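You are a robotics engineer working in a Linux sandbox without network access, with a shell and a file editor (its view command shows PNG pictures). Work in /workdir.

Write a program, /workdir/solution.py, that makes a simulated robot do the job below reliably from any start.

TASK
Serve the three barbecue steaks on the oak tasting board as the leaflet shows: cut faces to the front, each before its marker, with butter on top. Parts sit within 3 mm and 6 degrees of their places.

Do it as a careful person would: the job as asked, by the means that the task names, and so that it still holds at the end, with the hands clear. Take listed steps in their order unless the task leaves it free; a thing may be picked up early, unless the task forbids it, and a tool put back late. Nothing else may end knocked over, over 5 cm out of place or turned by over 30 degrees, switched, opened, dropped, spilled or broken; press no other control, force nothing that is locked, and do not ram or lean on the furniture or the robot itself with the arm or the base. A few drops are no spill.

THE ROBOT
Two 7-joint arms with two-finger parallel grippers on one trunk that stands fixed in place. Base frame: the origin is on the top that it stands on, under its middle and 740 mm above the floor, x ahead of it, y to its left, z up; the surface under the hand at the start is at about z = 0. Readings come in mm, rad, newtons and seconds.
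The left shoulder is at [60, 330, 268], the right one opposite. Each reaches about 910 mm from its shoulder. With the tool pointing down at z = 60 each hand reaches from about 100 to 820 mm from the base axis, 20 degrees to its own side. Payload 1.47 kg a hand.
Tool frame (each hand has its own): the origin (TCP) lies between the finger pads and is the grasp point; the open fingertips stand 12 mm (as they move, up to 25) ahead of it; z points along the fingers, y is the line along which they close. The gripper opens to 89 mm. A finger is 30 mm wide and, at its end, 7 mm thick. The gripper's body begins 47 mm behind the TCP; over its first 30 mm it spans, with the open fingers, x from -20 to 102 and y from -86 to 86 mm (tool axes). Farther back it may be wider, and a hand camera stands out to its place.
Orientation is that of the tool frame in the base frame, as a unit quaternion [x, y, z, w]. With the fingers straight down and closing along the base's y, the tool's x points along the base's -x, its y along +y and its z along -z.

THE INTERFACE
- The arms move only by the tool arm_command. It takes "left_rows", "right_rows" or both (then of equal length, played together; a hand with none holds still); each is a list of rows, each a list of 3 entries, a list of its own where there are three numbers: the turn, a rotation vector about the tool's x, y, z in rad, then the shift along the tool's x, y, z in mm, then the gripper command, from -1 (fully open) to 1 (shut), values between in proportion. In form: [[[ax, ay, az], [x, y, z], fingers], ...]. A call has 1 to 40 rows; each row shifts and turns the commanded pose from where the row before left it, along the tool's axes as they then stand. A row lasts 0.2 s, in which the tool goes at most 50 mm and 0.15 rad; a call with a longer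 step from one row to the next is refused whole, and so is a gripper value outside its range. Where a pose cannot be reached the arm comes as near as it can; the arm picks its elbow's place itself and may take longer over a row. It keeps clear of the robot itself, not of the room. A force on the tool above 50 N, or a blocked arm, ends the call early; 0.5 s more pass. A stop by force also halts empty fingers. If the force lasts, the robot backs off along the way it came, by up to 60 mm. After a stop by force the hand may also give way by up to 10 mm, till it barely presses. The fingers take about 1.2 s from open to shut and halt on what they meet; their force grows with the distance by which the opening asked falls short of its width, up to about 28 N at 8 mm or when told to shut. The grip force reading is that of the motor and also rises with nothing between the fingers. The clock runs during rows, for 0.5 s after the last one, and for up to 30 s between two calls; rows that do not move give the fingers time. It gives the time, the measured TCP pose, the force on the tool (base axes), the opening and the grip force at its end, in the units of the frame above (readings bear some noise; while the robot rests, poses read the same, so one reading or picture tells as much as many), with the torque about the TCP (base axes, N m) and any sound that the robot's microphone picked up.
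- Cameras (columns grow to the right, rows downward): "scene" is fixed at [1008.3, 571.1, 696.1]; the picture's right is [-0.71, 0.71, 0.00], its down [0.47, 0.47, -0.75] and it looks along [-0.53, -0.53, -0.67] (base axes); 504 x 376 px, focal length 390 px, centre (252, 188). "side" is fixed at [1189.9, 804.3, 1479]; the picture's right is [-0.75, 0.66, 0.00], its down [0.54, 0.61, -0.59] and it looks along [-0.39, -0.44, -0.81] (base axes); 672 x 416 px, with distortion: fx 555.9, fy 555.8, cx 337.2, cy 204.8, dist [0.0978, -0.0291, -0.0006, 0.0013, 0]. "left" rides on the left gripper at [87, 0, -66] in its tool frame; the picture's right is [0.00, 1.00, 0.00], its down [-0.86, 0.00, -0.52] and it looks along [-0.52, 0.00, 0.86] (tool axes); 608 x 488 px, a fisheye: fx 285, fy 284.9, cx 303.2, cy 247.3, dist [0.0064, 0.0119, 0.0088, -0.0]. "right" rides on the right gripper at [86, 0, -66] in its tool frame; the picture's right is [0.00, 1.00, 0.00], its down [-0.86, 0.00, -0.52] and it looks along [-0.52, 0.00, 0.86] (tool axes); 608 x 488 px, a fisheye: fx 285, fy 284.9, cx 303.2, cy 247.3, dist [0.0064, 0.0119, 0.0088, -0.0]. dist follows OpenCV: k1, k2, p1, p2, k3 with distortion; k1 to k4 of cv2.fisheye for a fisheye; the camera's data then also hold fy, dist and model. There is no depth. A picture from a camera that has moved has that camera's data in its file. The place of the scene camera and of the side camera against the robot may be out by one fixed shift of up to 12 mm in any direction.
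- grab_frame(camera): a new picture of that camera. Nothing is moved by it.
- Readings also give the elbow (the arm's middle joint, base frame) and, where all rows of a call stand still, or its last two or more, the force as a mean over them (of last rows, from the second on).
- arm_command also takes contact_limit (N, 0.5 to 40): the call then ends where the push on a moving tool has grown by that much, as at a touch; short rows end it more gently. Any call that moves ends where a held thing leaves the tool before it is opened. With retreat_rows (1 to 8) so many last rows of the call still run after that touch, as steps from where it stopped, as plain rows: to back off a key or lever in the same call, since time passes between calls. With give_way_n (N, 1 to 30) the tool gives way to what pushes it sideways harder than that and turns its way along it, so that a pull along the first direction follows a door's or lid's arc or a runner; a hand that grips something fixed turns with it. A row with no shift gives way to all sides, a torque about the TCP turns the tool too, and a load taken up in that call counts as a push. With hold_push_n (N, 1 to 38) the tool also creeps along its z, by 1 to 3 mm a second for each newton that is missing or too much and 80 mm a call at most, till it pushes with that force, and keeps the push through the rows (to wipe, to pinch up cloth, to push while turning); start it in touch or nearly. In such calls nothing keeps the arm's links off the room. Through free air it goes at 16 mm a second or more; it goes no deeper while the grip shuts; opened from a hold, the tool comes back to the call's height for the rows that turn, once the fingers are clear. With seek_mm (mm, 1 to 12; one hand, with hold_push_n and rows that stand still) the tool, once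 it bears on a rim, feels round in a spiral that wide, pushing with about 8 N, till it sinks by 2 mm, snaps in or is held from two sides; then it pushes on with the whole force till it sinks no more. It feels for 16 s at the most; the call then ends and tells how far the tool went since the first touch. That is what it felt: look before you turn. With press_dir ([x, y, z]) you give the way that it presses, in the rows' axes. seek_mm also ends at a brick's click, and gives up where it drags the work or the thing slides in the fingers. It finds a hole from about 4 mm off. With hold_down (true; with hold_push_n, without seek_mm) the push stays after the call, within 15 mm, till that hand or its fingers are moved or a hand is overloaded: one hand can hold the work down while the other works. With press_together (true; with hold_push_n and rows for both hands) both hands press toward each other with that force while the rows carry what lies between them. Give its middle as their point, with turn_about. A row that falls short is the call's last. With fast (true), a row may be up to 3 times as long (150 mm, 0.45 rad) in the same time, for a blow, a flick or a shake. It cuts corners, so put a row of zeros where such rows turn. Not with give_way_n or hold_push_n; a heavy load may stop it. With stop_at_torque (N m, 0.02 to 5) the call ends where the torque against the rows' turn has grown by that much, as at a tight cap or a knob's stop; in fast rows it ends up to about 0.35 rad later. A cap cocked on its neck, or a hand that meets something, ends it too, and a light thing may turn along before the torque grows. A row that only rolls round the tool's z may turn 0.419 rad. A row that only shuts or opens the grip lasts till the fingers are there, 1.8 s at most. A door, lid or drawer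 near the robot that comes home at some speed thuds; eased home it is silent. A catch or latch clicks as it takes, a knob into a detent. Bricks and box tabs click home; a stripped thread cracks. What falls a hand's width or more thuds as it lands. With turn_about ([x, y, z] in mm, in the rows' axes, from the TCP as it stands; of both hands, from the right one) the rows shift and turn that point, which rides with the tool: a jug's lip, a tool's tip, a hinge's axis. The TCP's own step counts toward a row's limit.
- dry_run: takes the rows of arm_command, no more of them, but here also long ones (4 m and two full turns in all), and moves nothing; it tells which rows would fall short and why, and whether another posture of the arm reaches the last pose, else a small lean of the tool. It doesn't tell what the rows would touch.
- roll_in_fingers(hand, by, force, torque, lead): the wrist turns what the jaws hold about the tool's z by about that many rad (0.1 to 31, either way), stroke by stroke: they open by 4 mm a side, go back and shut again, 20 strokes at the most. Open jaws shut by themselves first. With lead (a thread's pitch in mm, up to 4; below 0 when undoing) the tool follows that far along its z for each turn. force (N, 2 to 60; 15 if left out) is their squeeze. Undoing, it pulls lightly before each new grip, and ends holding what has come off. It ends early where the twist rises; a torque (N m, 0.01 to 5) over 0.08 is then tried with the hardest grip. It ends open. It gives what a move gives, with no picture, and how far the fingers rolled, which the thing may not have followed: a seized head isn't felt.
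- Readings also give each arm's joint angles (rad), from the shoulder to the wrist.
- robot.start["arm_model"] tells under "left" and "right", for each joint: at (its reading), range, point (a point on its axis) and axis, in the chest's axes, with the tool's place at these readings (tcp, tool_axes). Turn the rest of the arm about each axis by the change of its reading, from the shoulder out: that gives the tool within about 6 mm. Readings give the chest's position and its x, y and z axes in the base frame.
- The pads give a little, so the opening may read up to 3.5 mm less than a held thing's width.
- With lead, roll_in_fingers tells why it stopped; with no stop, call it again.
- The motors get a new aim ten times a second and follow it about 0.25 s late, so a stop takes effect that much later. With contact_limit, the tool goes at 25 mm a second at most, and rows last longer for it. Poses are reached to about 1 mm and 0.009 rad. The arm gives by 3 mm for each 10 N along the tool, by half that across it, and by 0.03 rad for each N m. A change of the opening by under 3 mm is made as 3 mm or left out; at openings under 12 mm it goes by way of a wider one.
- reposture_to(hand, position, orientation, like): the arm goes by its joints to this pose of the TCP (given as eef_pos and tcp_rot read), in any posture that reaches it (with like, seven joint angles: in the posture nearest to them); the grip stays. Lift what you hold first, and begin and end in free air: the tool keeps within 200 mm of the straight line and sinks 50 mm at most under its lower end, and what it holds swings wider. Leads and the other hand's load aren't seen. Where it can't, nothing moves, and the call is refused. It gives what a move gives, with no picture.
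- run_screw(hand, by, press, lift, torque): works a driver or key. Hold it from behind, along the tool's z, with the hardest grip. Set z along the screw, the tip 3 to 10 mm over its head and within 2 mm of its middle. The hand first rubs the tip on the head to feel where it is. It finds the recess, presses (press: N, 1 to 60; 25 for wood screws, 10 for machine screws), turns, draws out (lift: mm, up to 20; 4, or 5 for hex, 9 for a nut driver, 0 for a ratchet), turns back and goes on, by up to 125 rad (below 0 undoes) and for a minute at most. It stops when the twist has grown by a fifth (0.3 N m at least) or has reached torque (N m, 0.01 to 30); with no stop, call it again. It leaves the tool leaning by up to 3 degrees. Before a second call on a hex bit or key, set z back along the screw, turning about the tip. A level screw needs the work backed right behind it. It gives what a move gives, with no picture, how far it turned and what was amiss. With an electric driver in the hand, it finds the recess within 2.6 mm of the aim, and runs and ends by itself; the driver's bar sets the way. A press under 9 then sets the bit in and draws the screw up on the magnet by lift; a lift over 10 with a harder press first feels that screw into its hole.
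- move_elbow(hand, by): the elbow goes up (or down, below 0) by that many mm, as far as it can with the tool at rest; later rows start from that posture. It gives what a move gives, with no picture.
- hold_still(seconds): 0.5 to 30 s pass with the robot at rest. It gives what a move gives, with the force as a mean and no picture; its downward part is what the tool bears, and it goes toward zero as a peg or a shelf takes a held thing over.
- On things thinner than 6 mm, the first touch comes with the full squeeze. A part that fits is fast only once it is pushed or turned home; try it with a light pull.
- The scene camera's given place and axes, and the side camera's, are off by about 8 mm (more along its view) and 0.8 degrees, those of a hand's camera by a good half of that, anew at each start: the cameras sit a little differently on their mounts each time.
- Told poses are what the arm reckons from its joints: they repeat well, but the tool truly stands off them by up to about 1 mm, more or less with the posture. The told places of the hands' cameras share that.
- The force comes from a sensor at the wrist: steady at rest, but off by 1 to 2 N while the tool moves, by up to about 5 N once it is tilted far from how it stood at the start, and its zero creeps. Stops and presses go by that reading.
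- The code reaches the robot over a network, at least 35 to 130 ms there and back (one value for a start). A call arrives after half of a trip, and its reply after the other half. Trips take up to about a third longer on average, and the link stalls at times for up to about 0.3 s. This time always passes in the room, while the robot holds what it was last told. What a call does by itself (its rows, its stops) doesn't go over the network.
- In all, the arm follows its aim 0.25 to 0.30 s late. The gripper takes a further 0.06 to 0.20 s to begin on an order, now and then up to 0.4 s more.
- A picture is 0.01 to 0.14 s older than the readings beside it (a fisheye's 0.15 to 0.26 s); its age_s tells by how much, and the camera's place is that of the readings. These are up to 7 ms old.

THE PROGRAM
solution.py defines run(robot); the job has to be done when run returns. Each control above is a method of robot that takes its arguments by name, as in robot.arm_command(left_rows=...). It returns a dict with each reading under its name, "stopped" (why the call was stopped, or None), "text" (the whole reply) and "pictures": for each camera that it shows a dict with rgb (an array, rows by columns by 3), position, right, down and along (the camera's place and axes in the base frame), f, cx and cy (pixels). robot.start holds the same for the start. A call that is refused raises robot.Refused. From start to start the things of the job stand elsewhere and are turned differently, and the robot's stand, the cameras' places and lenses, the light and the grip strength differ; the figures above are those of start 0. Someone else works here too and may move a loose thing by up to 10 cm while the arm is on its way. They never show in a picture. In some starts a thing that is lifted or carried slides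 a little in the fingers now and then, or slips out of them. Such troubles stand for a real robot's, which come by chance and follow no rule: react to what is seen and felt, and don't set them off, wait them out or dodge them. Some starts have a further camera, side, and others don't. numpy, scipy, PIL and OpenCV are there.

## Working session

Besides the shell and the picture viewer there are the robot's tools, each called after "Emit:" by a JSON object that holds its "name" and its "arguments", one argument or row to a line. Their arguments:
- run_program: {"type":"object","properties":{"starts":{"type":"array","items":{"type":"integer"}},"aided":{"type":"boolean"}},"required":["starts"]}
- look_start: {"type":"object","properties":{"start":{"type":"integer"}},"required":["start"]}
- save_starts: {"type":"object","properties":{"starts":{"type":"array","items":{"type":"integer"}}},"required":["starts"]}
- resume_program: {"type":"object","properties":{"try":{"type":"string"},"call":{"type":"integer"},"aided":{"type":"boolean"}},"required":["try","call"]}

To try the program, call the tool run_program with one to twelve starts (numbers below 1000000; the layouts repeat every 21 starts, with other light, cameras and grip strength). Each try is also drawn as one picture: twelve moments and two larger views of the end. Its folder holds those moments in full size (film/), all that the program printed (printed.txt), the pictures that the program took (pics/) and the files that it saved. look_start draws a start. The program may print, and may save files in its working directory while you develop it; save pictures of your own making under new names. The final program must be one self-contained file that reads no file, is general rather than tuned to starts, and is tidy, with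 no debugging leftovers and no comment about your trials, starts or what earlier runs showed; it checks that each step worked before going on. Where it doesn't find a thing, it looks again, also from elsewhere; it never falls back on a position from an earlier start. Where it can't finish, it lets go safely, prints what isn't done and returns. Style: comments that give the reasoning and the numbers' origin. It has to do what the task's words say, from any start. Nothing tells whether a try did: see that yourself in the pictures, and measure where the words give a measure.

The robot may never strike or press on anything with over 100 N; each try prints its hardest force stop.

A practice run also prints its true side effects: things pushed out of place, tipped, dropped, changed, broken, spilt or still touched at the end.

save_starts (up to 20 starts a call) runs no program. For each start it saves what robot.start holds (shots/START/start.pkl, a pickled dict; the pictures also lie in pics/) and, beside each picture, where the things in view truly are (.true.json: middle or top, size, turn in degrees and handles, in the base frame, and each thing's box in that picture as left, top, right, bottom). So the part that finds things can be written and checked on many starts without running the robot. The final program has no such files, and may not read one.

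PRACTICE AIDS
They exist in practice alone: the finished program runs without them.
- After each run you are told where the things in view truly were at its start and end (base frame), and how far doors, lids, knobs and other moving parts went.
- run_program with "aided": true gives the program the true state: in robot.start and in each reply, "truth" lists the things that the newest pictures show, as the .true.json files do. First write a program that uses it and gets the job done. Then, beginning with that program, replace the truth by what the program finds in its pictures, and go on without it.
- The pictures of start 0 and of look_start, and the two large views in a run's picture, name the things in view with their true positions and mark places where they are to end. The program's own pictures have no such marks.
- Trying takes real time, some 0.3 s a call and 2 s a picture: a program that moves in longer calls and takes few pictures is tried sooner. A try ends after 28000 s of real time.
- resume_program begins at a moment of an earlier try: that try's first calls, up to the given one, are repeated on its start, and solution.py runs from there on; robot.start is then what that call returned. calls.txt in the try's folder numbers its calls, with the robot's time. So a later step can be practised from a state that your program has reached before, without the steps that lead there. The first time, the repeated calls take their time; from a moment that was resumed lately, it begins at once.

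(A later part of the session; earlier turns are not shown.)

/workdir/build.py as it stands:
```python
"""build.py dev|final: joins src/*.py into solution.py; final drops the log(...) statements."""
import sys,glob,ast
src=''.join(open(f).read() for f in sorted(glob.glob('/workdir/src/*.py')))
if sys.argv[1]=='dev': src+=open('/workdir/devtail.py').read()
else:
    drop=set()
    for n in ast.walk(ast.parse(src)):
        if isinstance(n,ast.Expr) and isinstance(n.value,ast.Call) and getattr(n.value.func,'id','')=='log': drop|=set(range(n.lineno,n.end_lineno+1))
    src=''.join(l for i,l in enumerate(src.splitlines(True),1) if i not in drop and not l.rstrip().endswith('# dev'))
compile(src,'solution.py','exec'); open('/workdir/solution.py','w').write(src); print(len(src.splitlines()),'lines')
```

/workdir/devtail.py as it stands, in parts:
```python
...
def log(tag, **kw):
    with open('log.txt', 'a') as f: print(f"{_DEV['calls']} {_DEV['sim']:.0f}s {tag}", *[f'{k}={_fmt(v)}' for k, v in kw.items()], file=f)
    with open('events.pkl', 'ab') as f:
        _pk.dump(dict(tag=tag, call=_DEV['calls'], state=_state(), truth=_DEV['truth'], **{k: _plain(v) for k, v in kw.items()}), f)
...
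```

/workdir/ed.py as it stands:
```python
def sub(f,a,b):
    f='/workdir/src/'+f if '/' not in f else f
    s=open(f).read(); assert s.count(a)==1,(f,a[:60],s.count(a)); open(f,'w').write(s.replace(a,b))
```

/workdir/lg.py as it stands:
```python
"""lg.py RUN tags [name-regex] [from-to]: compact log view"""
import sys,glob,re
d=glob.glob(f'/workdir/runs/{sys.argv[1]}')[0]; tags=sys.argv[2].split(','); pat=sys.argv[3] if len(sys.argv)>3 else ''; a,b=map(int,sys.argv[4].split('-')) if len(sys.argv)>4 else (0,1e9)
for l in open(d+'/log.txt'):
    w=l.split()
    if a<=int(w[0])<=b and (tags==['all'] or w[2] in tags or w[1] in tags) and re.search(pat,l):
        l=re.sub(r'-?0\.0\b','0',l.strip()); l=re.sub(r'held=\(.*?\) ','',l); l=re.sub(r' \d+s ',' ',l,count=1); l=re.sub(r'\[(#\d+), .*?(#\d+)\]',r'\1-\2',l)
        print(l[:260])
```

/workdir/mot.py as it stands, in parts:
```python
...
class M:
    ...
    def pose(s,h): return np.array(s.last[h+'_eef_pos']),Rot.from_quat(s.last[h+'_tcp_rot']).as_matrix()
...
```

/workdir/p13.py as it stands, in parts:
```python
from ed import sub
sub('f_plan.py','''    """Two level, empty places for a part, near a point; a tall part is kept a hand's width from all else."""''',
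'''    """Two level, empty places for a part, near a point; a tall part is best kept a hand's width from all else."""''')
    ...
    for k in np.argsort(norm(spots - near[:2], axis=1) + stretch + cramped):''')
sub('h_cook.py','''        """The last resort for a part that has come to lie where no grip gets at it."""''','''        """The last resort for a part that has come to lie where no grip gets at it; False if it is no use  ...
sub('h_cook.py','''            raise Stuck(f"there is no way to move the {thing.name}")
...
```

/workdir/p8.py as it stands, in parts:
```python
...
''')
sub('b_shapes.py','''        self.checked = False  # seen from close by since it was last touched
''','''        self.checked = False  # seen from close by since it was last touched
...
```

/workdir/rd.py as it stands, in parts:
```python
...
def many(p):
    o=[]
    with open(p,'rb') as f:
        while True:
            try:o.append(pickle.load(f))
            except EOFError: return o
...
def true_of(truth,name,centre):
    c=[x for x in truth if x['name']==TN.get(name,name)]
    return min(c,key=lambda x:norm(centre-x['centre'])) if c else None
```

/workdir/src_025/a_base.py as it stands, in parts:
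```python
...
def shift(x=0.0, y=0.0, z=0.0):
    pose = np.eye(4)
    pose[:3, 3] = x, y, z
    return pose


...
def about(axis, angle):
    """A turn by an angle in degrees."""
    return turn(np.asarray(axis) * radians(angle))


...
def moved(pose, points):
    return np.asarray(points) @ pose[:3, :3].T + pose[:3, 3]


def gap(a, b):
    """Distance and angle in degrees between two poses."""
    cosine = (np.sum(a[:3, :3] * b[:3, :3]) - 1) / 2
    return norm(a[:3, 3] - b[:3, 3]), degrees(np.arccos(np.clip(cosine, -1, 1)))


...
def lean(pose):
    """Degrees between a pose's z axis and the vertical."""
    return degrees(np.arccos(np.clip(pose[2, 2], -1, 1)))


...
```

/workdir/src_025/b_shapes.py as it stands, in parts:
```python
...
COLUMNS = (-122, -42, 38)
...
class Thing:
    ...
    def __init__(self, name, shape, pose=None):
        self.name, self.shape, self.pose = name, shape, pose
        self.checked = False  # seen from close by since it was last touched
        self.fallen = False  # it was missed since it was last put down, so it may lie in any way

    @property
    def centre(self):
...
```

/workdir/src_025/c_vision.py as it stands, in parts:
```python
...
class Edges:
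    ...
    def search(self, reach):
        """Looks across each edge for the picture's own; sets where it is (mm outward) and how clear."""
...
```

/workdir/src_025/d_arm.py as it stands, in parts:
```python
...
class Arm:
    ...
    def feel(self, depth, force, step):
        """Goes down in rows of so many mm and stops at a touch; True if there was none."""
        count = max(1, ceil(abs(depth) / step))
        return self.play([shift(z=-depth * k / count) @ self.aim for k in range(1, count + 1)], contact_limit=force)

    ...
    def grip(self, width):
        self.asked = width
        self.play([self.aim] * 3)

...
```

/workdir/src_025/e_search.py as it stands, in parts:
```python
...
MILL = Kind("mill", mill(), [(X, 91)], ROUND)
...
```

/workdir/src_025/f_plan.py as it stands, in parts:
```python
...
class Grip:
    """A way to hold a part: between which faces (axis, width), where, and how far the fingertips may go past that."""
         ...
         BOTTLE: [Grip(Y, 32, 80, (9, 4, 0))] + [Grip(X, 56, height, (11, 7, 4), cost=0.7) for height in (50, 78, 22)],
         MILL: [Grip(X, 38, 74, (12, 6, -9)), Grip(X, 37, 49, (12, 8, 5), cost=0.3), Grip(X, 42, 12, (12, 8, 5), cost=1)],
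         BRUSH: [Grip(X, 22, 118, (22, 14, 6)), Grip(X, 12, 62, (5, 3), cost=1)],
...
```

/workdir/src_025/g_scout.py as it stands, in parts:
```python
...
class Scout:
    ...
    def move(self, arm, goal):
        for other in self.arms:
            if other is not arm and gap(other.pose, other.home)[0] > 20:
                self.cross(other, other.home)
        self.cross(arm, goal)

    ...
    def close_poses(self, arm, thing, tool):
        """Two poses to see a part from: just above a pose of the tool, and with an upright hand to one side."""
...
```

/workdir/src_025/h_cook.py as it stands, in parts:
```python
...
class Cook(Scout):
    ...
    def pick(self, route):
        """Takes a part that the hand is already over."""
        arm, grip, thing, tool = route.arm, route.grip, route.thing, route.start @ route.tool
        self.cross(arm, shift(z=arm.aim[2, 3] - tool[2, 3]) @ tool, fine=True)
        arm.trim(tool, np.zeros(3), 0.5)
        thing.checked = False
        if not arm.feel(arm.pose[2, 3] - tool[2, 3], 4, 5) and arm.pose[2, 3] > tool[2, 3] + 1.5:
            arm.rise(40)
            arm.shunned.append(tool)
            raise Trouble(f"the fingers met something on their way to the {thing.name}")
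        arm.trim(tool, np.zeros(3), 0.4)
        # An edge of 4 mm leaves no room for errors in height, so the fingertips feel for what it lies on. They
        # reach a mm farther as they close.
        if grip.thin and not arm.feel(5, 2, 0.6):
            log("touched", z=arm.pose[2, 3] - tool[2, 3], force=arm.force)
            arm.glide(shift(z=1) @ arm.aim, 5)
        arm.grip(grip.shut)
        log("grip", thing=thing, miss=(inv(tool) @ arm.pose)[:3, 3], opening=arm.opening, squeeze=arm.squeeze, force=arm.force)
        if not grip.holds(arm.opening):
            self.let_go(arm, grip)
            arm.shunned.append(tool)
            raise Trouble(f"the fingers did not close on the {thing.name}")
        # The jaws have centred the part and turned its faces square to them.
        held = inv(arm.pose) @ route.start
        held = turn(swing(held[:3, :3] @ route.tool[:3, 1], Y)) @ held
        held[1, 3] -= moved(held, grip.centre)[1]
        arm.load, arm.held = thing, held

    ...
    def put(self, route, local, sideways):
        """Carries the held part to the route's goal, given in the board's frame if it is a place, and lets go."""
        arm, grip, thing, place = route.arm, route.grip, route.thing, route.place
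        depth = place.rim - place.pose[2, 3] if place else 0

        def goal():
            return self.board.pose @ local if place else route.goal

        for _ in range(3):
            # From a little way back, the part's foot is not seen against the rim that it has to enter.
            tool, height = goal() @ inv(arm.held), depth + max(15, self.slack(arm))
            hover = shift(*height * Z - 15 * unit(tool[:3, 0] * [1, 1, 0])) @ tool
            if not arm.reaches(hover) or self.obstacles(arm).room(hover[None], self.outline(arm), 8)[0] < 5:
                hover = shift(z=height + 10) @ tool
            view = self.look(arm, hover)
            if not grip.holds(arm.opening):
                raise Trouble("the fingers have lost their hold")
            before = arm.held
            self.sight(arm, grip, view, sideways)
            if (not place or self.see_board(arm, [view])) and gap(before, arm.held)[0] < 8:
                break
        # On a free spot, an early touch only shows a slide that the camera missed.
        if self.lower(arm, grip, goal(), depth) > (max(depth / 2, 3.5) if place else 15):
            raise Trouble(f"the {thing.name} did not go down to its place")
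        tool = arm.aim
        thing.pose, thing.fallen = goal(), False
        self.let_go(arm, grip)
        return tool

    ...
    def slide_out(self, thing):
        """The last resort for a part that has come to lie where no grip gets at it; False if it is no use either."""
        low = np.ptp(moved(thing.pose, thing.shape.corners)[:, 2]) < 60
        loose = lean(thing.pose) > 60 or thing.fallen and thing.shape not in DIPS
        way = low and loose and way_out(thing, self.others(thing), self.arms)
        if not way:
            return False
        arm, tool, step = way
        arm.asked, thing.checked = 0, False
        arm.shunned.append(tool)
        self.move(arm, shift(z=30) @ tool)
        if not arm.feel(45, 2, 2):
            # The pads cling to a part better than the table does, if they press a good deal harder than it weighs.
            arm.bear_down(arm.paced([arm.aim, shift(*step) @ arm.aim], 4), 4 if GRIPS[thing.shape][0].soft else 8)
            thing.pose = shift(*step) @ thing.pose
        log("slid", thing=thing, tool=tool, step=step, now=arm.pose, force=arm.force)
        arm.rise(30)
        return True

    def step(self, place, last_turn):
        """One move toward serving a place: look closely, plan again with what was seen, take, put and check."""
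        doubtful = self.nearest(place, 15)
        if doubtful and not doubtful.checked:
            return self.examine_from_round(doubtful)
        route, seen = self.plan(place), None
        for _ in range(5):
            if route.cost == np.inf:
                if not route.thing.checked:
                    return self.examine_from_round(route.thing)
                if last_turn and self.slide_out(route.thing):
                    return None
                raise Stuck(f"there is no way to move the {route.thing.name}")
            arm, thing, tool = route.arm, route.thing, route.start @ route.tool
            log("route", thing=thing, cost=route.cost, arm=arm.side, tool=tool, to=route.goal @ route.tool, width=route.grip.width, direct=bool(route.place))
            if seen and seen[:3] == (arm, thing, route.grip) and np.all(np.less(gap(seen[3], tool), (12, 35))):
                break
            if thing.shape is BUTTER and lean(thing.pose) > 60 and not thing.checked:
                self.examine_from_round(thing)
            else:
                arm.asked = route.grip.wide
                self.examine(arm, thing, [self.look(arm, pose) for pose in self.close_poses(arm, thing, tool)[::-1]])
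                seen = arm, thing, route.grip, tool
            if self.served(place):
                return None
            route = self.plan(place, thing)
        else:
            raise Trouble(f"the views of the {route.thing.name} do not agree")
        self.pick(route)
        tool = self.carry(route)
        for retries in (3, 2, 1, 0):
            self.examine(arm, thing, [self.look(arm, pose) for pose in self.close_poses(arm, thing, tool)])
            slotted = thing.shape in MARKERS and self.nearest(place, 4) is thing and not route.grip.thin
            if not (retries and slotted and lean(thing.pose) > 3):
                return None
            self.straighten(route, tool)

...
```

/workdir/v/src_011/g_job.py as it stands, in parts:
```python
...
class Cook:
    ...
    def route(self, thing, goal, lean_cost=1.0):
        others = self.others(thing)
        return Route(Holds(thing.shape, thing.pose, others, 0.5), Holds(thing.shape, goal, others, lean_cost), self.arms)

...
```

View /workdir/v/m56b.png

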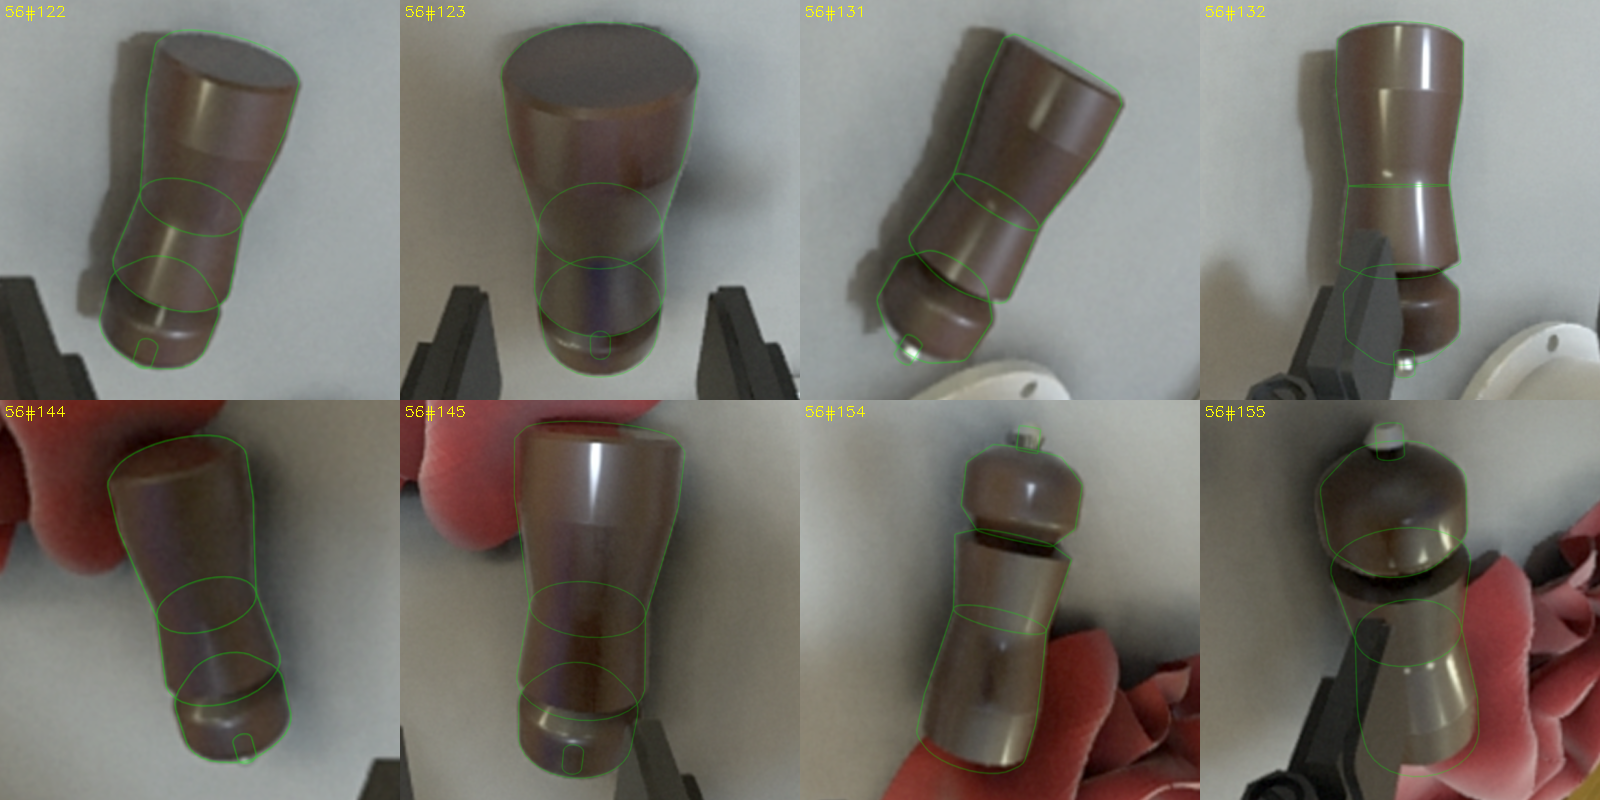

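```bash
cd /workdir && export OMP_NUM_THREADS=1 OPENBLAS_NUM_THREADS=1 && cat > t52.py <<'E'
from rd import *
for d in sorted(sum([glob.glob(f'runs/{a}*') for a in sys.argv[1:]],[])):
    E=many(d+'/events.pkl'); s=''
    for name,x in zip(('rare marker','medium marker','well marker'),COLUMNS):
        ev=[e for e in E if e['tag']=='examine' and e['thing'][0]==name and norm(e['at'][:2,3]-[x,86])<8]
        s+=' |'
        for e in ev+[E[-1]]:
            T=e['truth']; b=[t for t in T if 'board' in t['name']]; t=true_of(T,name,np.zeros(3))
            if not b or t is None: continue
            seen=[p for n,p,c in e['state']['things'] if n=='board'][0]; B=shift(*b[0]['centre'])@about(Z,degrees(atan2(seen[1,0],seen[0,0])))@shift(z=-11)
            o=moved(inv(B),t['centre'])-[x,86,38]
            if 'at' in e: m=moved(e['at'],[0,0,32])-[x,86,38]; s+=f" ({m[1]:.1f},{lean(e['at']):.1f}: {o[1]:.1f},{t['tilt']:.1f})"
            else: s+=f" END {o[0]:.1f} {o[1]:.1f} {t['tilt']:.1f}"
    print(d[5:],s)
E
python t52.py 025 024 017
```

```text
017_start12  | (0.4,0.3: 0.1,0.0) END 0.6 0.4 0.0 | (1.9,4.5: 1.4,5.0) END 0.6 1.5 5.0 | (0.0,0.5: -0.4,0.0) END 0.8 -0.5 0.0
017_start17  | (0.4,0.4: -0.3,0.0) END -0.2 -0.5 0.0 | (-0.3,0.5: -0.5,0.0) END -0.2 -0.5 0.0 | (0.3,0.2: 0.5,0.0) END -0.2 0.5 0.0
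017_start2  | (-0.8,2.3: -1.2,2.0) END -0.0 -1.1 2.0 | (1.9,4.5: 2.0,5.0) END 0.1 2.0 5.0 | (-0.0,0.3: 0.2,0.0) END -0.9 0.1 0.0
017_start20  | (1.6,4.5: 1.2,4.0) END -0.3 1.1 4.0 | (-1.7,3.4: -2.1,4.0) END -1.2 -2.2 5.0 | (0.9,2.4: 1.3,2.0) END 0.4 1.3 2.0
017_start5  | (1.9,4.1: 0.5,4.0) END -1.6 0.6 5.0 | (-0.3,0.3: -0.8,0.0) END -1.6 -1.8 0.0 | (-0.9,2.4: -1.2,2.0) END -0.6 -1.2 2.0
017_start6  | (-0.4,0.3: -0.2,0.0) END 0.5 -0.3 0.0 | (1.8,3.9: 2.2,4.0) END 0.5 2.3 4.0 | (-0.8,1.8: -1.1,1.0) END 0.5 -0.2 0.0
024_start31  | (-0.5,1.1: -1.7,1.0) END 0.4 0.5 0.0 | (1.9,4.7: 1.8,4.0) (-0.2,0.4: -1.3,0.0) (-1.7,5.8: -2.2,5.0) (-1.7,4.9: -2.2,5.0) END 1.4 -1.8 5.0 | (0.0,0.3: 0.4,0.0) END 0.4 -0.0 0.0
024_start38  | (2.0,3.8: 2.0,4.0) END -0.7 2.3 4.0 | (1.7,4.2: 1.7,4.0) (-1.0,2.5: -1.3,2.0) END 0.4 -1.2 2.0 | (0.0,0.3: 0.2,0.0) END -0.6 0.2 0.0
025_start51  | (1.4,2.4: 1.8,2.0) END -0.6 1.7 2.0 | (1.8,3.9: 1.6,4.0) (-1.1,2.9: -1.3,3.0) END 0.8 -1.3 3.0 | (-0.0,0.5: 0.5,0.0) END -0.2 0.5 0.0
025_start52  | (0.5,0.2: 0.6,1.0) END -1.0 -1.0 0.0 | (1.6,4.1: 1.6,4.0) (-0.9,2.4: -1.4,2.0) END -1.0 -1.9 2.0 | (1.9,2.8: 1.7,4.0) END -0.8 2.1 4.0
025_start53  | (-0.2,0.4: -0.4,0.0) END -1.0 -0.4 0.0 | (0.5,0.7: 0.7,1.0) END 0.3 -0.3 0.0 | (-1.7,4.3: -1.4,4.0) (-0.0,0.6: 0.6,1.0) END -0.4 0.6 0.0
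025_start55  | (-0.3,0.7: -0.2,0.0) END -0.9 -0.1 0.0 | (1.7,4.1: 1.9,4.0) (1.8,3.7: 1.8,4.0) (-1.0,2.4: -1.3,2.0) END 0.2 -1.2 2.0 | (1.0,1.6: 1.8,2.0) (0.4,0.2: 0.5,0.0) END 0.5 0.8 0.0
025_start56  | (1.6,2.7: 1.3,3.0) END 0.3 1.4 3.0 | (1.7,3.1: 1.7,3.0) (0.5,1.2: 0.7,1.0) END -0.6 -0.2 0.0 | (1.8,3.4: 2.1,4.0) (0.0,0.4: 0.2,0.0) END -0.6 0.2 0.0
025_start58  | (-0.4,0.4: -0.7,0.0) END -0.2 -0.7 0.0 | (-0.3,0.3: 0.1,0.0) END -0.1 0.1 0.0 | (-0.1,0.4: -0.1,0.0) END -1.0 -0.1 0.0
025_start60  | (-1.5,2.7: -2.1,3.0) END -0.4 -2.2 3.0 | (1.8,4.4: 1.3,5.0) (1.8,4.3: 1.3,5.0) (-0.2,0.4: -0.7,0.0) END -0.4 -0.7 0.0 | (1.4,3.8: 1.7,3.0) (1.7,4.1: 1.7,4.0) (-0.1,0.5: -0.3,0.0) END -0.4 -0.2 0.0
025_start61  | (1.7,3.3: 1.2,4.0) (-1.0,3.0: -1.8,2.0) END -0.3 -1.8 2.0 | (1.9,3.9: 1.4,4.0) (-0.4,0.5: -0.6,0.0) END -0.3 -0.6 0.0 | (-1.0,2.4: -1.4,2.0) END -0.3 -1.4 2.0
```

```bash
cd /workdir && export OMP_NUM_THREADS=1 OPENBLAS_NUM_THREADS=1 && python - <<'E'
import glob,re
for d in sorted(glob.glob('runs/01[5-8]*')+glob.glob('runs/025*')):
    try: L=open(d+'/log.txt').read().splitlines()
    except: continue
    for i,l in enumerate(L):
        if 'trouble' in l and ('left the tool' in l or 'lost their hold' in l):
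            m=re.search(r'thing=(.*?)@\(\[(.*?)\]',l); name=m.group(1); p=[float(x) for x in m.group(2).split()]
            g=[x for x in L[:i] if ' grip ' in x][-1]; g0=re.search(r'@\(\[(.*?)\]',g).group(1)
            f=[x for x in L[i:] if ' find ' in x and name+'@' in x]; q=re.search(re.escape(name)+r'@\(\[(.*?)\]\[(.*?)\]',f[0]).groups() if f else None
            print(d[5:],l.split()[0],name,'from',g0,'| lost at',p,'| found',q)
E
```

```text
015_start2 356 butter from 484.0 232.2 9.2 | lost at [454.7, 13.8, 66.7] | found ('464.6 82.8 21.8', '3.7 6.8 -163.5')
015_start2 2048 butter from 465.4 -127.8 48.8 | lost at [516.1, -290.0, 23.9] | found ('514.1 -286.3 8.8', '-0.0 0.0 106.0')
016_start7 144 dish from 513.9 -328.9 9.0 | lost at [526.2, -182.8, 34.7] | found ('519.5 -258.9 9.1', '-0.0 -0.0 111.0')
017_start12 295 well steak from 550.2 240.0 9.3 | lost at [550.1, 239.9, 28.8] | found ('550.1 241.8 9.3', '-0.0 -0.0 91.5')
017_start12 513 rare marker from 414.3 -239.6 11.6 | lost at [430.7, -192.2, 58.1] | found ('416.0 -239.5 10.7', '-6.4 -6.6 89.7')
017_start17 176 rare steak from 549.2 320.6 9.1 | lost at [525.1, 100.4, 51.8] | found ('532.1 151.9 22.8', '0.2 0.5 87.0')
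017_start2 144 dish from 521.8 -242.2 9.0 | lost at [484.7, -108.7, 51.6] | found ('495.6 -146.6 34.0', '-0.6 1.5 -91.6')
018_start3 732 horseradish dip from 674.6 -474.9 0.0 | lost at [665.1, -423.3, 30.6] | found ('677.2 -471.5 -0.0', '-0.0 -0.0 112.5')
025_start56 746 mill from 297.0 411.7 21.2 | lost at [343.8, 418.5, 165.3] | found ('237.4 419.6 21.2', '70.2 -69.8 -68.6')
025_start56 834 mill from 238.4 416.4 21.2 | lost at [350.0, 433.6, 182.3] | found ('245.2 545.5 22.6', '88.6 -30.3 -29.6')
025_start56 1219 mill from 248.1 544.5 20.4 | lost at [247.6, 544.9, 20.6] | found ('247.6 547.6 26.2', '88.0 -38.4 -34.6')
025_start56 1385 mill from 245.3 551.4 21.6 | lost at [245.2, 551.0, 95.1] | found ('255.4 525.4 21.9', '73.2 -58.3 -31.3')
025_start56 1754 mill from 254.3 528.7 22.9 | lost at [254.5, 528.7, 104.4] | found ('272.9 468.1 21.1', '68.0 -65.2 -44.6')
025_start58 148 dish from 521.6 -487.3 8.9 | lost at [494.4, -311.3, 32.4] | found ('509.7 -399.9 9.0', '0.0 0.0 23.9')
025_start58 415 butter from 653.0 402.0 0.0 | lost at [584.1, 266.7, 34.3] | found ('630.5 360.2 8.7', '-0.0 0.0 45.4')
025_start60 419 rare marker from 413.9 -240.6 11.5 | lost at [403.4, -190.8, 58.5] | found ('414.9 -239.0 12.8', '8.6 -9.2 89.5')
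025_start60 657 chili dip from 639.7 -229.7 9.2 | lost at [557.7, -87.8, 66.8] | found ('659.4 -136.5 33.4', '178.9 -11.9 -2.7')
```

```bash
cd /workdir && python lg.py 025_start60 route,grip,trouble,examine,find 'chili' 640-900 | cut -c1-230; python lg.py 025_start55 route,grip,trouble,examine,find 'mill' | cut -c1-230
```

```text
642 route thing=chili dip@([638.7 -228.5 9.2][0 0 103.6]) cost=0.65 arm=right tool=([638.7 -228.5 43.6][180 -2.2 0]) to=([550.4 -42.8 48.6][178.4 24.0 -0.1]) width=44 direct=True
650 examine thing=chili dip@([639.7 -229.7 9.2][0 0 27.5]) marks=[0.64, 0.67] odds=[1.56, 0.14] change=[1.59, 0.00] at=([-229.3 -162.3 9.0][0 -0.1 -62.8]) views=#109-#110 names=[-1.79, 0.64, -1.82]
650 route thing=chili dip@([639.7 -229.7 9.2][0 0 27.5]) cost=-0.85 arm=right tool=([639.7 -229.7 43.7][-180 3.9 0]) to=([550.4 -42.8 48.6][178.4 24.0 -0.1]) width=44 direct=True
655 grip thing=chili dip@([639.7 -229.7 9.2][0 0 27.5]) miss=[0.3 0.2 -0.4] opening=43.60 squeeze=27.10 force=[-0.1 0 0.2]
657 trouble text=the right arm stopped in row 11 (right hand): the held thing left the tool; the commanded pose is now the measured one opening=36.00 thing=chili dip@([557.7 -87.8 66.8][0.2 0.2 -78.5])
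660 trouble text=the chili dip slipped out of the fingers
672 find found=[chili dip@([659.4 -136.5 33.4][178.9 -11.9 -2.7])] lost=[] views=#111-#114
684 route thing=chili dip@([659.4 -136.5 33.4][178.9 -11.9 -2.7]) cost=13.86 arm=right tool=([655.3 -145.9 28.0][-111.8 -73.4 -61.8]) to=([539.0 -359.8 40.9][161.1 43.2 -43.2]) width=44 direct=False
697 examine thing=chili dip@([659.1 -136.9 32.8][179.5 -12.0 -0.7]) marks=[0.54] odds=[-0.17, 0.31] change=[0.69, 1.44] at=([-136.6 -182.0 32.2][-117.9 135.5 0.6]) views=#119-#120 names=[-2.97, 0.11, -2.97]
697 route thing=chili dip@([659.1 -136.9 32.8][179.5 -12.0 -0.7]) cost=13.92 arm=right tool=([655.2 -146.2 27.2][-111.0 -73.7 -63.5]) to=([539.0 -359.8 40.9][161.1 43.2 -43.2]) width=44 direct=False
704 grip thing=chili dip@([659.1 -136.9 32.8][179.5 -12.0 -0.7]) miss=[0.3 -0.3 -0.1] opening=43.60 squeeze=27.30 force=[1.1 0.5 0.2]
728 examine thing=chili dip@([544.5 -358.3 31.8][81.5 -45.7 -46.7]) marks=[0.66] odds=[0.30, 2.03] change=[1.98, 0.76] at=([-357.4 -66.0 31.1][30.8 -110.2 -110.7]) views=#122-#123 names=[-2.34, 0.81, -2.40]
728 route thing=chili dip@([544.5 -358.3 31.8][81.5 -45.7 -46.7]) cost=5.67 arm=right tool=([519.8 -373.1 41.7][-160.2 -43.8 -42.6]) to=([552.5 -369.3 44.8][-71.6 124.0 26.1]) width=44 direct=False
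734 examine thing=chili dip@([544.0 -358.7 30.9][80.9 -46.7 -46.7]) marks=[1.09, 1.09] odds=[2.45, 2.63] change=[1.08, 0.75] at=([-357.7 -65.5 30.2][29.4 -110.6 -110.7]) views=#124-#125 names=[-1.70, 2.59, -1.78]
734 route thing=chili dip@([544.0 -358.7 30.9][80.9 -46.7 -46.7]) cost=5.67 arm=right tool=([519.1 -373.1 40.8][-161.1 -43.2 -43.2]) to=([552.5 -369.3 44.8][-71.6 124.0 26.1]) width=44 direct=False
737 grip thing=chili dip@([544.0 -358.7 30.9][80.9 -46.7 -46.7]) miss=[0.2 -0.3 -0.1] opening=43.60 squeeze=27.30 force=[0.4 0.1 0.4]
756 examine thing=chili dip@([551.8 -372.1 8.9][0 0 -52.5]) marks=[0.18, 0.87] odds=[0.74, 1.84] change=[8.97, 20.00] at=([-371.1 -73.2 8.2][0.1 0.1 -142.9]) views=#127-#128 names=[-2.00, 1.04, -2.08]
756 route thing=chili dip@([551.8 -372.1 8.9][0 0 -52.5]) cost=0.59 arm=right tool=([551.8 -372.1 43.4][-179.6 11.8 0]) to=([550.5 -42.9 48.7][178.5 -22.9 0.2]) width=44 direct=True
764 examine thing=chili dip@([551.9 -372.2 9.0][0 0 46.7]) marks=[0.62, 0.65] odds=[1.76, 0.21] change=[0.15, 0.00] at=([-371.2 -73.3 8.2][0.1 -0.1 -43.6]) views=#129-#130 names=[-1.76, 0.76, -1.79]
764 route thing=chili dip@([551.9 -372.2 9.0][0 0 46.7]) cost=-0.91 arm=right tool=([551.9 -372.2 43.4][-178.8 20.8 0]) to=([550.5 -42.9 48.7][178.5 -22.9 0.2]) width=44 direct=True
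767 grip thing=chili dip@([551.9 -372.2 9.0][0 0 46.7]) miss=[-0.2 0.1 0.2] opening=44.00 squeeze=27.60 force=[-0.1 0 0.2]
786 examine thing=chili dip@([551.0 -42.2 14.9][0.1 -1.2 90.5]) marks=[0.96] odds=[1.51, 0.98] change=[0.40, 1.05] at=([-41.5 -74.3 14.3][-0.6 -0.9 0]) views=#132-#133 names=[-1.56, 1.34, -1.48]
63 find found=[leaflet@([278.7 16.3 1.9][0 -0.1 88.7]), pine tray@([530 -319.8 -0.1][-0.1 0 89.8]), white tray@([530.2 320.3 -0.2][0.1 0 90.1]), dish@([512.0 -240.2 8.6][0 0 89.9]), dish@([511.8 -400.1 8.7][0 0 89.9]), dish@([511.
610 route thing=mill@([360.9 363.4 21.2][69.1 -71.5 -70.2]) cost=8.82 arm=left tool=([311.5 360.9 36.0][-165.0 2.6 -1.8]) to=([605.0 367.4 44.9][-126.8 -126.8 -1.1]) width=37 direct=False
621 examine thing=mill@([360.8 363.0 21.2][69.0 -71.5 -70.3]) marks=[1.08, 1.08] odds=[2.00, 2.23] change=[0.33, 0.07] at=([376.2 149.6 22.9][6.4 125.2 123.2]) views=#100-#101 names=[2.16]
621 route thing=mill@([360.8 363.0 21.2][69.0 -71.5 -70.3]) cost=8.89 arm=left tool=([289.8 365.5 31.6][-178.4 3.2 21.9]) to=([605.0 345.6 40][119.8 119.8 -14.7]) width=38 direct=False
632 examine thing=mill@([360.7 363.4 21.2][69.0 -71.6 -70.4]) marks=[0.94, 0.94] odds=[2.06, 1.72] change=[0.51, 0.12] at=([376.6 149.6 22.9][6.6 125.2 123.2]) views=#102-#103 names=[1.82]
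632 route thing=mill@([360.7 363.4 21.2][69.0 -71.6 -70.4]) cost=8.82 arm=left tool=([311.4 361.1 35.9][-165.0 2.9 -1.8]) to=([605.0 367.4 44.9][-126.8 -126.8 -1.1]) width=37 direct=False
643 examine thing=mill@([360.8 363.2 21.2][69.1 -71.4 -70.1]) marks=[1.02, 1.02] odds=[1.90, 2.05] change=[0.53, 0.35] at=([376.4 149.6 22.9][6.2 125.3 123.3]) views=#104-#105 names=[2.01]
643 route thing=mill@([360.8 363.2 21.2][69.1 -71.4 -70.1]) cost=9.21 arm=left tool=([311.7 368.9 35.9][3.0 177.7 -23.4]) to=([605.0 367.4 44.9][-126.8 126.8 1.1]) width=37 direct=False
651 examine thing=mill@([361.7 364.0 21.1][57.5 -77.8 -59.3]) marks=[0.95, 0.96] odds=[2.10, 2.26] change=[1.39, 0.26] at=([377.1 148.7 22.8][-22.5 -121.9 -121.7]) views=#106-#107 names=[2.21]
651 route thing=mill@([361.7 364.0 21.1][57.5 -77.8 -59.3]) cost=9.22 arm=left tool=([312.6 370 35.9][3.4 177.7 -23.4]) to=([605.0 367.4 44.9][-126.8 126.8 1.1]) width=37 direct=False
658 grip thing=mill@([361.7 364.0 21.1][57.5 -77.8 -59.3]) miss=[0.4 0.5 0.5] opening=37.40 squeeze=22.70 force=[-0.3 0 0.4]
679 examine thing=mill@([607.4 417.0 29.7][91.0 0.1 0.1]) marks=[0.77, 0.83] odds=[1.82, 1.16] change=[2.52, 0.10] at=([413.2 -100.1 31.2][68.3 -72.9 -71.6]) views=#109-#110 names=[1.58]
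679 route thing=mill@([607.4 417.0 29.7][91.0 0.1 0.1]) cost=5.55 arm=left tool=([607.5 327.2 37.2][-89.9 -90.1 -53.0]) to=([536.0 120 96.5][-170.4 16.6 45.5]) width=38 direct=True
687 examine thing=mill@([607.3 416.4 29.7][91.0 0.3 0.3]) marks=[0.99, 0.97] odds=[2.20, 2.53] change=[0.62, 0.33] at=([412.7 -100 31.2][68.4 -72.6 -71.4]) views=#111-#112 names=[2.39]
687 route thing=mill@([607.3 416.4 29.7][91.0 0.3 0.3]) cost=4.06 arm=left tool=([608.0 326.6 37.2][-89.6 -90.3 -52.8]) to=([536.0 120 96.5][-170.4 16.6 45.5]) width=38 direct=True
693 grip thing=mill@([607.3 416.4 29.7][91.0 0.3 0.3]) miss=[0.3 0.1 0.3] opening=37.10 squeeze=26.70 force=[-0.1 -1.2 -0.7]
715 examine thing=mill@([527.4 120.8 6.8][-0.2 -0.3 94.1]) marks=[0.31] odds=[-0.04, -1.53] change=[0.84, 0.38] at=([123.6 -0.8 7.5][-0.4 -0.1 0]) views=#114-#115 names=[-0.50]
715 trouble text=the mill is not where it was
727 find found=[mill@([526.8 121.3 6.6][0.4 -0.2 94.0])] lost=[] views=#116-#119
762 examine thing=mill@([527.1 120.8 6.6][-0.3 0 94.0]) marks=[0.41] odds=[-0.31, 0.17, 1.02] change=[0.14, 0.41] at=([123.7 -0.5 7.2][-0.2 -0.1 0]) views=#124-#126 names=[0.27]
```

```bash
cd /workdir && export OMP_NUM_THREADS=1 OPENBLAS_NUM_THREADS=1 && cat > p14.py <<'E'
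from ed import sub
sub('f_plan.py','''         MILL: [Grip(X, 38, 74, (12, 6, -9)), Grip(X, 37, 49, (12, 8, 5), cost=0.3), Grip(X, 42, 12, (12, 8, 5), cost=1)],''',
'''         MILL: [Grip(X, 38, 74, (12, 6)), Grip(X, 37, 49, (12, 8, 5), cost=0.3), Grip(X, 38, 91, (12, 8, 5), cost=1),
                Grip(X, 42, 12, (12, 8, 5), cost=1)],''')
sub('b_shapes.py','''so it may lie in any way
''','''so it may lie in any way
        self.fumbles = 0  # tries to take it since it was last moved
''')
sub('h_cook.py','''        thing.checked = False
        if not arm.feel(arm.pose[2, 3] - tool[2, 3], 4, 5)''','''        thing.checked, thing.fumbles = False, thing.fumbles + 1
        if not arm.feel(arm.pose[2, 3] - tool[2, 3], 4, 5)''')
sub('h_cook.py','thing.pose, thing.fallen = goal(), False','thing.pose, thing.fallen, thing.fumbles = goal(), False, 0')
sub('h_cook.py','arm.asked, thing.checked = 0, False','arm.asked, thing.checked, thing.fumbles = 0, False, 0')
sub('h_cook.py','''        for _ in range(5):
            if route.cost == np.inf:''','''        for looks in range(5):
            if route.cost == np.inf:''')
sub('h_cook.py','''            if seen and seen[:3] == (arm, thing, route.grip) and np.all(np.less(gap(seen[3], tool), (12, 35))):
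                break
''','''            if seen and seen[:3] == (arm, thing, route.grip) and np.all(np.less(gap(seen[3], tool), (12, 35))):
                break
            if seen and seen[:2] == (arm, thing) and looks > 1:  # the plan only wavers between equally good grips
                arm.asked = route.grip.wide
                self.move(arm, self.close_poses(arm, thing, tool)[0])
                break
''')
sub('h_cook.py','''        self.pick(route)
''','''        if thing.fumbles > 3 and self.slide_out(thing):
            return None
        self.pick(route)
''')
E
python p14.py && python build.py dev && (timeout 570 python mock.py 4 10 13 14 > o1.txt 2>&1 & timeout 570 python mock.py 18 20 3 7 > o2.txt 2>&1; wait); cat o1.txt o2.txt | cut -c1-600; for c in 763 855 1385; do python t47.py 025_start56 $c 16; done
```

```text
2093 lines
All parts are in their places.
4 cpu 60s sim 764s rep 35 j2 -0.61 j7 2.38 room 16  | mill 9.3 l 14/14 w38 ->580,367 l91 | mill 4.0 l 61/30 w38 0 []
All parts are in their places.
10 cpu 53s sim 796s rep 64 j2 -0.53 j7 2.36 room 16  | mill 8.3 l 14/14 w38 ->605,392 l91 | mill 4.1 l 61/30 w38 0 []
All parts are in their places.
13 cpu 59s sim 788s rep 54 j2 -0.65 j7 2.37 room 14  | mill 8.9 l 14/14 w38 ->605,417 l91 | mill 4.1 l 61/30 w38 0 []
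All parts are in their places.
14 cpu 59s sim 787s rep 52 j2 -0.72 j7 2.73 room 9  | mill 9.1 l 14/14 w37 ->502,409 l91 | mill 4.0 l 61/30 w38 0 []
All parts are in their places.
18 cpu 60s sim 789s rep 46 j2 -0.52 j7 2.72 room 4 right horseradish dip [ 667. -483.   34.] q[ 0.02  0.79 -0.35  1.51  0.31  0.89  0.07] | mill 8.3 l 14/14 w38 ->605,392 l91 | mill 4.1 l 61/30 w38 0 []
All parts are in their places.
20 cpu 64s sim 801s rep 57 j2 -0.57 j7 2.59 room 5 right horseradish dip [ 701. -334.   42.] q[ 0.27  0.92 -0.42  1.27  0.36  1.12 -0.23] | mill 8.3 l 14/14 w38 ->580,367 l91 | mill 4.1 l 61/30 w38 0 []
All parts are in their places.
3 cpu 41s sim 752s rep 51 j2 -0.55 j7 2.29 room 3 right horseradish dip [ 670. -473.   34.] q[ 0.04  0.79 -0.35  1.51  0.32  0.89 -0.04] |  0 []
All parts are in their places.
7 cpu 43s sim 776s rep 56 j2 -0.59 j7 2.55 room 8 left brush [639. -39. 121.] q[ 0.78  0.93 -0.41  1.01  0.34  1.26 -0.1 ] |  0 []
mill : mill cost 9.1 left w38 lean 29/29 part 91->91 at [502. 409.  30.] 12s
mill : mill cost 5.5 left w38 lean 61/30 part 91->0 at [517. 164.   8.] 1s
mill : mill cost 10.9 left w38 lean 20/14 part 92->91 at [502. 409.  30.] 11s
mill : mill cost 5.5 left w38 lean 61/30 part 91->0 at [516. 164.   8.] 1s
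mill : mill cost 9.1 left w37 lean 7/1 part 91->91 at [530. 417.  30.] 14s
mill : mill cost 6.0 left w38 lean 31/60 part 91->0 at [405. 335.   9.] 11s
mill : mill cost 0.4 left w38 lean 0/0 part 0->0 at [517. 164.   8.] 2s
```

```bash
cd /workdir && echo '{"only":["dip","bottle","mill","brush"],"drop":["brush","bottle","mill","barbecue dip"],"at":[0.1,0.8],"tilt":[10,35],"lift":10}' > drop.json; python build.py dev
```

```text
2093 lines
```

Emit:
{"name": "run_program", "arguments": {
  "starts": [42,45,47,49],
  "aided": true
}}

```text
start 42: the program ran to its end; ended at 935 s after 551 calls; force stops 0; side effects: none; picture: runs/026_start42/film.png
truly, at the start (base frame, mm): oak tasting board middle [495.0, 10.0, 11.0], turned 88.0 degrees; cast iron dish middle [565.0, -464.0, 15.0], turned 27.0 degrees; rare steak middle [550.0, 320.0, 24.0], turned 90.0 degrees; herb butter round middle [661.0, 227.0, 16.0], turned 126.0 degrees; rare marker middle [415.0, -240.0, 43.0], turned 90.0 degrees; barbecue sauce dip middle [610.0, -346.0, 25.0], turned -172.0 degrees; cast iron dish middle [512.0, -320.0, 18.0], turned 90.0 degrees; medium steak middle [550.0, 400.0, 24.0], turned 90.0 degrees; herb butter round middle [483.0, 254.0, 16.0], turned 158.0 degrees; medium marker middle [415.0, -400.0, 43.0], turned 90.0 degrees; chili flakes dip middle [625.0, -240.0, 25.0], turned 90.0 degrees; cast iron dish middle [512.0, -240.0, 18.0], turned 90.0 degrees; well done steak middle [550.0, 240.0, 24.0], turned 90.0 degrees; herb butter round middle [690.0, 384.0, 11.0], turned -109.0 degrees; well done marker middle [415.0, -320.0, 43.0], turned 90.0 degrees; horseradish dip middle [658.0, -419.0, 25.0], turned 63.0 degrees
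truly, at the end (base frame, mm): oak tasting board middle [491.0, 9.0, 11.0], turned 86.0 degrees; cast iron dish middle [565.0, -464.0, 15.0], turned 27.0 degrees; rare steak middle [550.0, 320.0, 24.0], turned 90.0 degrees; herb butter round middle [661.0, 227.0, 16.0], turned 126.0 degrees; rare marker middle [415.0, -240.0, 43.0], turned 90.0 degrees; barbecue sauce dip middle [558.0, -117.0, 30.0], turned -138.0 degrees; cast iron dish middle [512.0, -320.0, 18.0], turned 90.0 degrees; medium steak middle [550.0, 400.0, 24.0], turned 90.0 degrees; herb butter round middle [483.0, 254.0, 16.0], turned 158.0 degrees; medium marker middle [415.0, -400.0, 43.0], turned 90.0 degrees; chili flakes dip middle [563.0, -37.0, 30.0], turned 113.0 degrees; cast iron dish middle [512.0, -240.0, 18.0], turned 90.0 degrees; well done steak middle [550.0, 240.0, 24.0], turned 90.0 degrees; herb butter round middle [690.0, 384.0, 11.0], turned -109.0 degrees; well done marker middle [415.0, -320.0, 43.0], turned 90.0 degrees; horseradish dip middle [568.0, 42.0, 30.0], turned 104.0 degrees
the barbecue dip slipped out of the fingers
the bottle slipped out of the fingers
the mill slipped out of the fingers
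the brush slipped out of the fingers
All parts are in their places.
real 613s cpu 139s sim 935s calls 551 pics 100

start 45: the program ran to its end; ended at 945 s after 554 calls; force stops 0; side effects: none; picture: runs/026_start45/film.png
truly, at the start (base frame, mm): oak tasting board middle [532.0, -5.0, 11.0], turned 97.0 degrees; cast iron dish middle [572.0, -407.0, 18.0], turned 76.0 degrees; rare steak middle [562.0, 321.0, 24.0], turned 92.0 degrees; herb butter round middle [673.0, 221.0, 16.0], turned 119.0 degrees; rare marker middle [415.0, -240.0, 43.0], turned 90.0 degrees; barbecue sauce dip middle [625.0, -320.0, 25.0], turned 90.0 degrees; cast iron dish middle [512.0, -320.0, 18.0], turned 90.0 degrees; medium steak middle [559.0, 401.0, 24.0], turned 92.0 degrees; herb butter round middle [677.0, 357.0, 16.0], turned 31.0 degrees; medium marker middle [415.0, -400.0, 43.0], turned 90.0 degrees; chili flakes dip middle [600.0, -248.0, 25.0], turned 105.0 degrees; cast iron dish middle [512.0, -240.0, 18.0], turned 90.0 degrees; well done steak middle [565.0, 241.0, 24.0], turned 92.0 degrees; herb butter round middle [354.0, 332.0, 7.0], turned -44.0 degrees; well done marker middle [415.0, -320.0, 43.0], turned 90.0 degrees; horseradish dip middle [675.0, -475.0, 16.0], turned 70.0 degrees
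truly, at the end (base frame, mm): oak tasting board middle [532.0, -5.0, 11.0], turned 97.0 degrees; cast iron dish middle [572.0, -407.0, 18.0], turned 76.0 degrees; rare steak middle [562.0, 321.0, 24.0], turned 92.0 degrees; herb butter round middle [712.0, 189.0, 7.0], turned 105.0 degrees; rare marker middle [415.0, -240.0, 43.0], turned 90.0 degrees; barbecue sauce dip middle [620.0, -117.0, 30.0], turned 35.0 degrees; cast iron dish middle [512.0, -320.0, 18.0], turned 90.0 degrees; medium steak middle [559.0, 401.0, 24.0], turned 92.0 degrees; herb butter round middle [677.0, 357.0, 16.0], turned 31.0 degrees; medium marker middle [415.0, -400.0, 43.0], turned 90.0 degrees; chili flakes dip middle [610.0, -38.0, 30.0], turned 127.0 degrees; cast iron dish middle [512.0, -240.0, 18.0], turned 90.0 degrees; well done steak middle [563.0, 240.0, 24.0], turned 92.0 degrees; herb butter round middle [354.0, 332.0, 7.0], turned -44.0 degrees; well done marker middle [415.0, -320.0, 43.0], turned 90.0 degrees; horseradish dip middle [600.0, 42.0, 30.0], turned 121.0 degrees
the barbecue dip slipped out of the fingers
the bottle slipped out of the fingers
the mill slipped out of the fingers
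the brush slipped out of the fingers
All parts are in their places.
real 614s cpu 143s sim 945s calls 554 pics 96

start 47: the program ran to its end; ended at 880 s after 542 calls; force stops 0; side effects: none; picture: runs/026_start47/film.png
truly, at the start (base frame, mm): oak tasting board middle [536.0, -90.0, 11.0], turned 91.0 degrees; cast iron dish middle [559.0, -546.0, 17.0], turned -16.0 degrees; rare steak middle [550.0, 220.0, 24.0], turned 90.0 degrees; herb butter round middle [664.0, 142.0, 16.0], turned 107.0 degrees; rare marker middle [423.0, -341.0, 43.0], turned 91.0 degrees; barbecue sauce dip middle [615.0, -409.0, 25.0], turned 61.0 degrees; cast iron dish middle [521.0, -420.0, 18.0], turned 91.0 degrees; medium steak middle [550.0, 300.0, 24.0], turned 90.0 degrees; herb butter round middle [660.0, 293.0, 16.0], turned 159.0 degrees; medium marker middle [425.0, -501.0, 43.0], turned 91.0 degrees; chili flakes dip middle [633.0, -338.0, 25.0], turned 91.0 degrees; cast iron dish middle [520.0, -340.0, 18.0], turned 91.0 degrees; well done steak middle [550.0, 140.0, 24.0], turned 90.0 degrees; herb butter round middle [686.0, 205.0, 12.0], turned 10.0 degrees; well done marker middle [424.0, -421.0, 43.0], turned 91.0 degrees; horseradish dip middle [673.0, -512.0, 25.0], turned -35.0 degrees
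truly, at the end (base frame, mm): oak tasting board middle [536.0, -90.0, 11.0], turned 91.0 degrees; cast iron dish middle [559.0, -546.0, 17.0], turned -16.0 degrees; rare steak middle [550.0, 220.0, 24.0], turned 90.0 degrees; herb butter round middle [664.0, 142.0, 16.0], turned 107.0 degrees; rare marker middle [423.0, -341.0, 43.0], turned 91.0 degrees; barbecue sauce dip middle [613.0, -210.0, 30.0], turned -139.0 degrees; cast iron dish middle [521.0, -420.0, 18.0], turned 91.0 degrees; medium steak middle [550.0, 300.0, 24.0], turned 90.0 degrees; herb butter round middle [660.0, 293.0, 16.0], turned 159.0 degrees; medium marker middle [425.0, -501.0, 43.0], turned 91.0 degrees; chili flakes dip middle [611.0, -130.0, 30.0], turned 112.0 degrees; cast iron dish middle [518.0, -340.0, 18.0], turned 91.0 degrees; well done steak middle [550.0, 140.0, 24.0], turned 90.0 degrees; herb butter round middle [686.0, 205.0, 12.0], turned 10.0 degrees; well done marker middle [424.0, -421.0, 43.0], turned 91.0 degrees; horseradish dip middle [609.0, -50.0, 30.0], turned 8.0 degrees
the barbecue dip slipped out of the fingers
the bottle slipped out of the fingers
the mill slipped out of the fingers
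the brush slipped out of the fingers
All parts are in their places.
real 566s cpu 121s sim 880s calls 542 pics 95

start 49: the program ran to its end; ended at 1011 s after 595 calls; force stops 0; side effects: none; picture: runs/026_start49/film.png
truly, at the start (base frame, mm): oak tasting board middle [505.0, -9.0, 11.0], turned 16.0 degrees; cast iron dish middle [531.0, -420.0, 18.0], turned 1.0 degrees; rare steak middle [575.0, 309.0, 24.0], turned 90.0 degrees; herb butter round middle [646.0, 192.0, 16.0], turned -133.0 degrees; rare marker middle [416.0, -250.0, 43.0], turned 90.0 degrees; barbecue sauce dip middle [605.0, -345.0, 25.0], turned 98.0 degrees; cast iron dish middle [513.0, -330.0, 18.0], turned 90.0 degrees; medium steak middle [588.0, 402.0, 24.0], turned -52.0 degrees; herb butter round middle [683.0, 279.0, 16.0], turned -130.0 degrees; medium marker middle [416.0, -410.0, 43.0], turned 90.0 degrees; chili flakes dip middle [635.0, -275.0, 25.0], turned 13.0 degrees; cast iron dish middle [513.0, -250.0, 18.0], turned 90.0 degrees; well done steak middle [575.0, 229.0, 24.0], turned 90.0 degrees; herb butter round middle [511.0, 401.0, 16.0], turned 28.0 degrees; well done marker middle [416.0, -330.0, 43.0], turned 90.0 degrees; horseradish dip middle [697.0, -395.0, 21.0], turned -32.0 degrees
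truly, at the end (base frame, mm): oak tasting board middle [505.0, -9.0, 11.0], turned 16.0 degrees; cast iron dish middle [531.0, -420.0, 18.0], turned 1.0 degrees; rare steak middle [574.0, 309.0, 24.0], turned 90.0 degrees; herb butter round middle [646.0, 192.0, 16.0], turned -133.0 degrees; rare marker middle [416.0, -250.0, 43.0], turned 90.0 degrees; barbecue sauce dip middle [408.0, -113.0, 30.0], turned 142.0 degrees; cast iron dish middle [513.0, -330.0, 18.0], turned 90.0 degrees; medium steak middle [588.0, 402.0, 24.0], turned -52.0 degrees; herb butter round middle [683.0, 279.0, 16.0], turned -130.0 degrees; medium marker middle [416.0, -410.0, 43.0], turned 90.0 degrees; chili flakes dip middle [485.0, -91.0, 30.0], turned 53.0 degrees; cast iron dish middle [513.0, -250.0, 18.0], turned 90.0 degrees; well done steak middle [575.0, 229.0, 24.0], turned 90.0 degrees; herb butter round middle [511.0, 401.0, 16.0], turned 28.0 degrees; well done marker middle [416.0, -330.0, 43.0], turned 90.0 degrees; horseradish dip middle [562.0, -70.0, 30.0], turned -18.0 degrees
the barbecue dip slipped out of the fingers
the barbecue dip is not where it was
the bottle slipped out of the fingers
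the mill slipped out of the fingers
the brush slipped out of the fingers
All parts are in their places.
real 625s cpu 125s sim 1011s calls 595 pics 116
```

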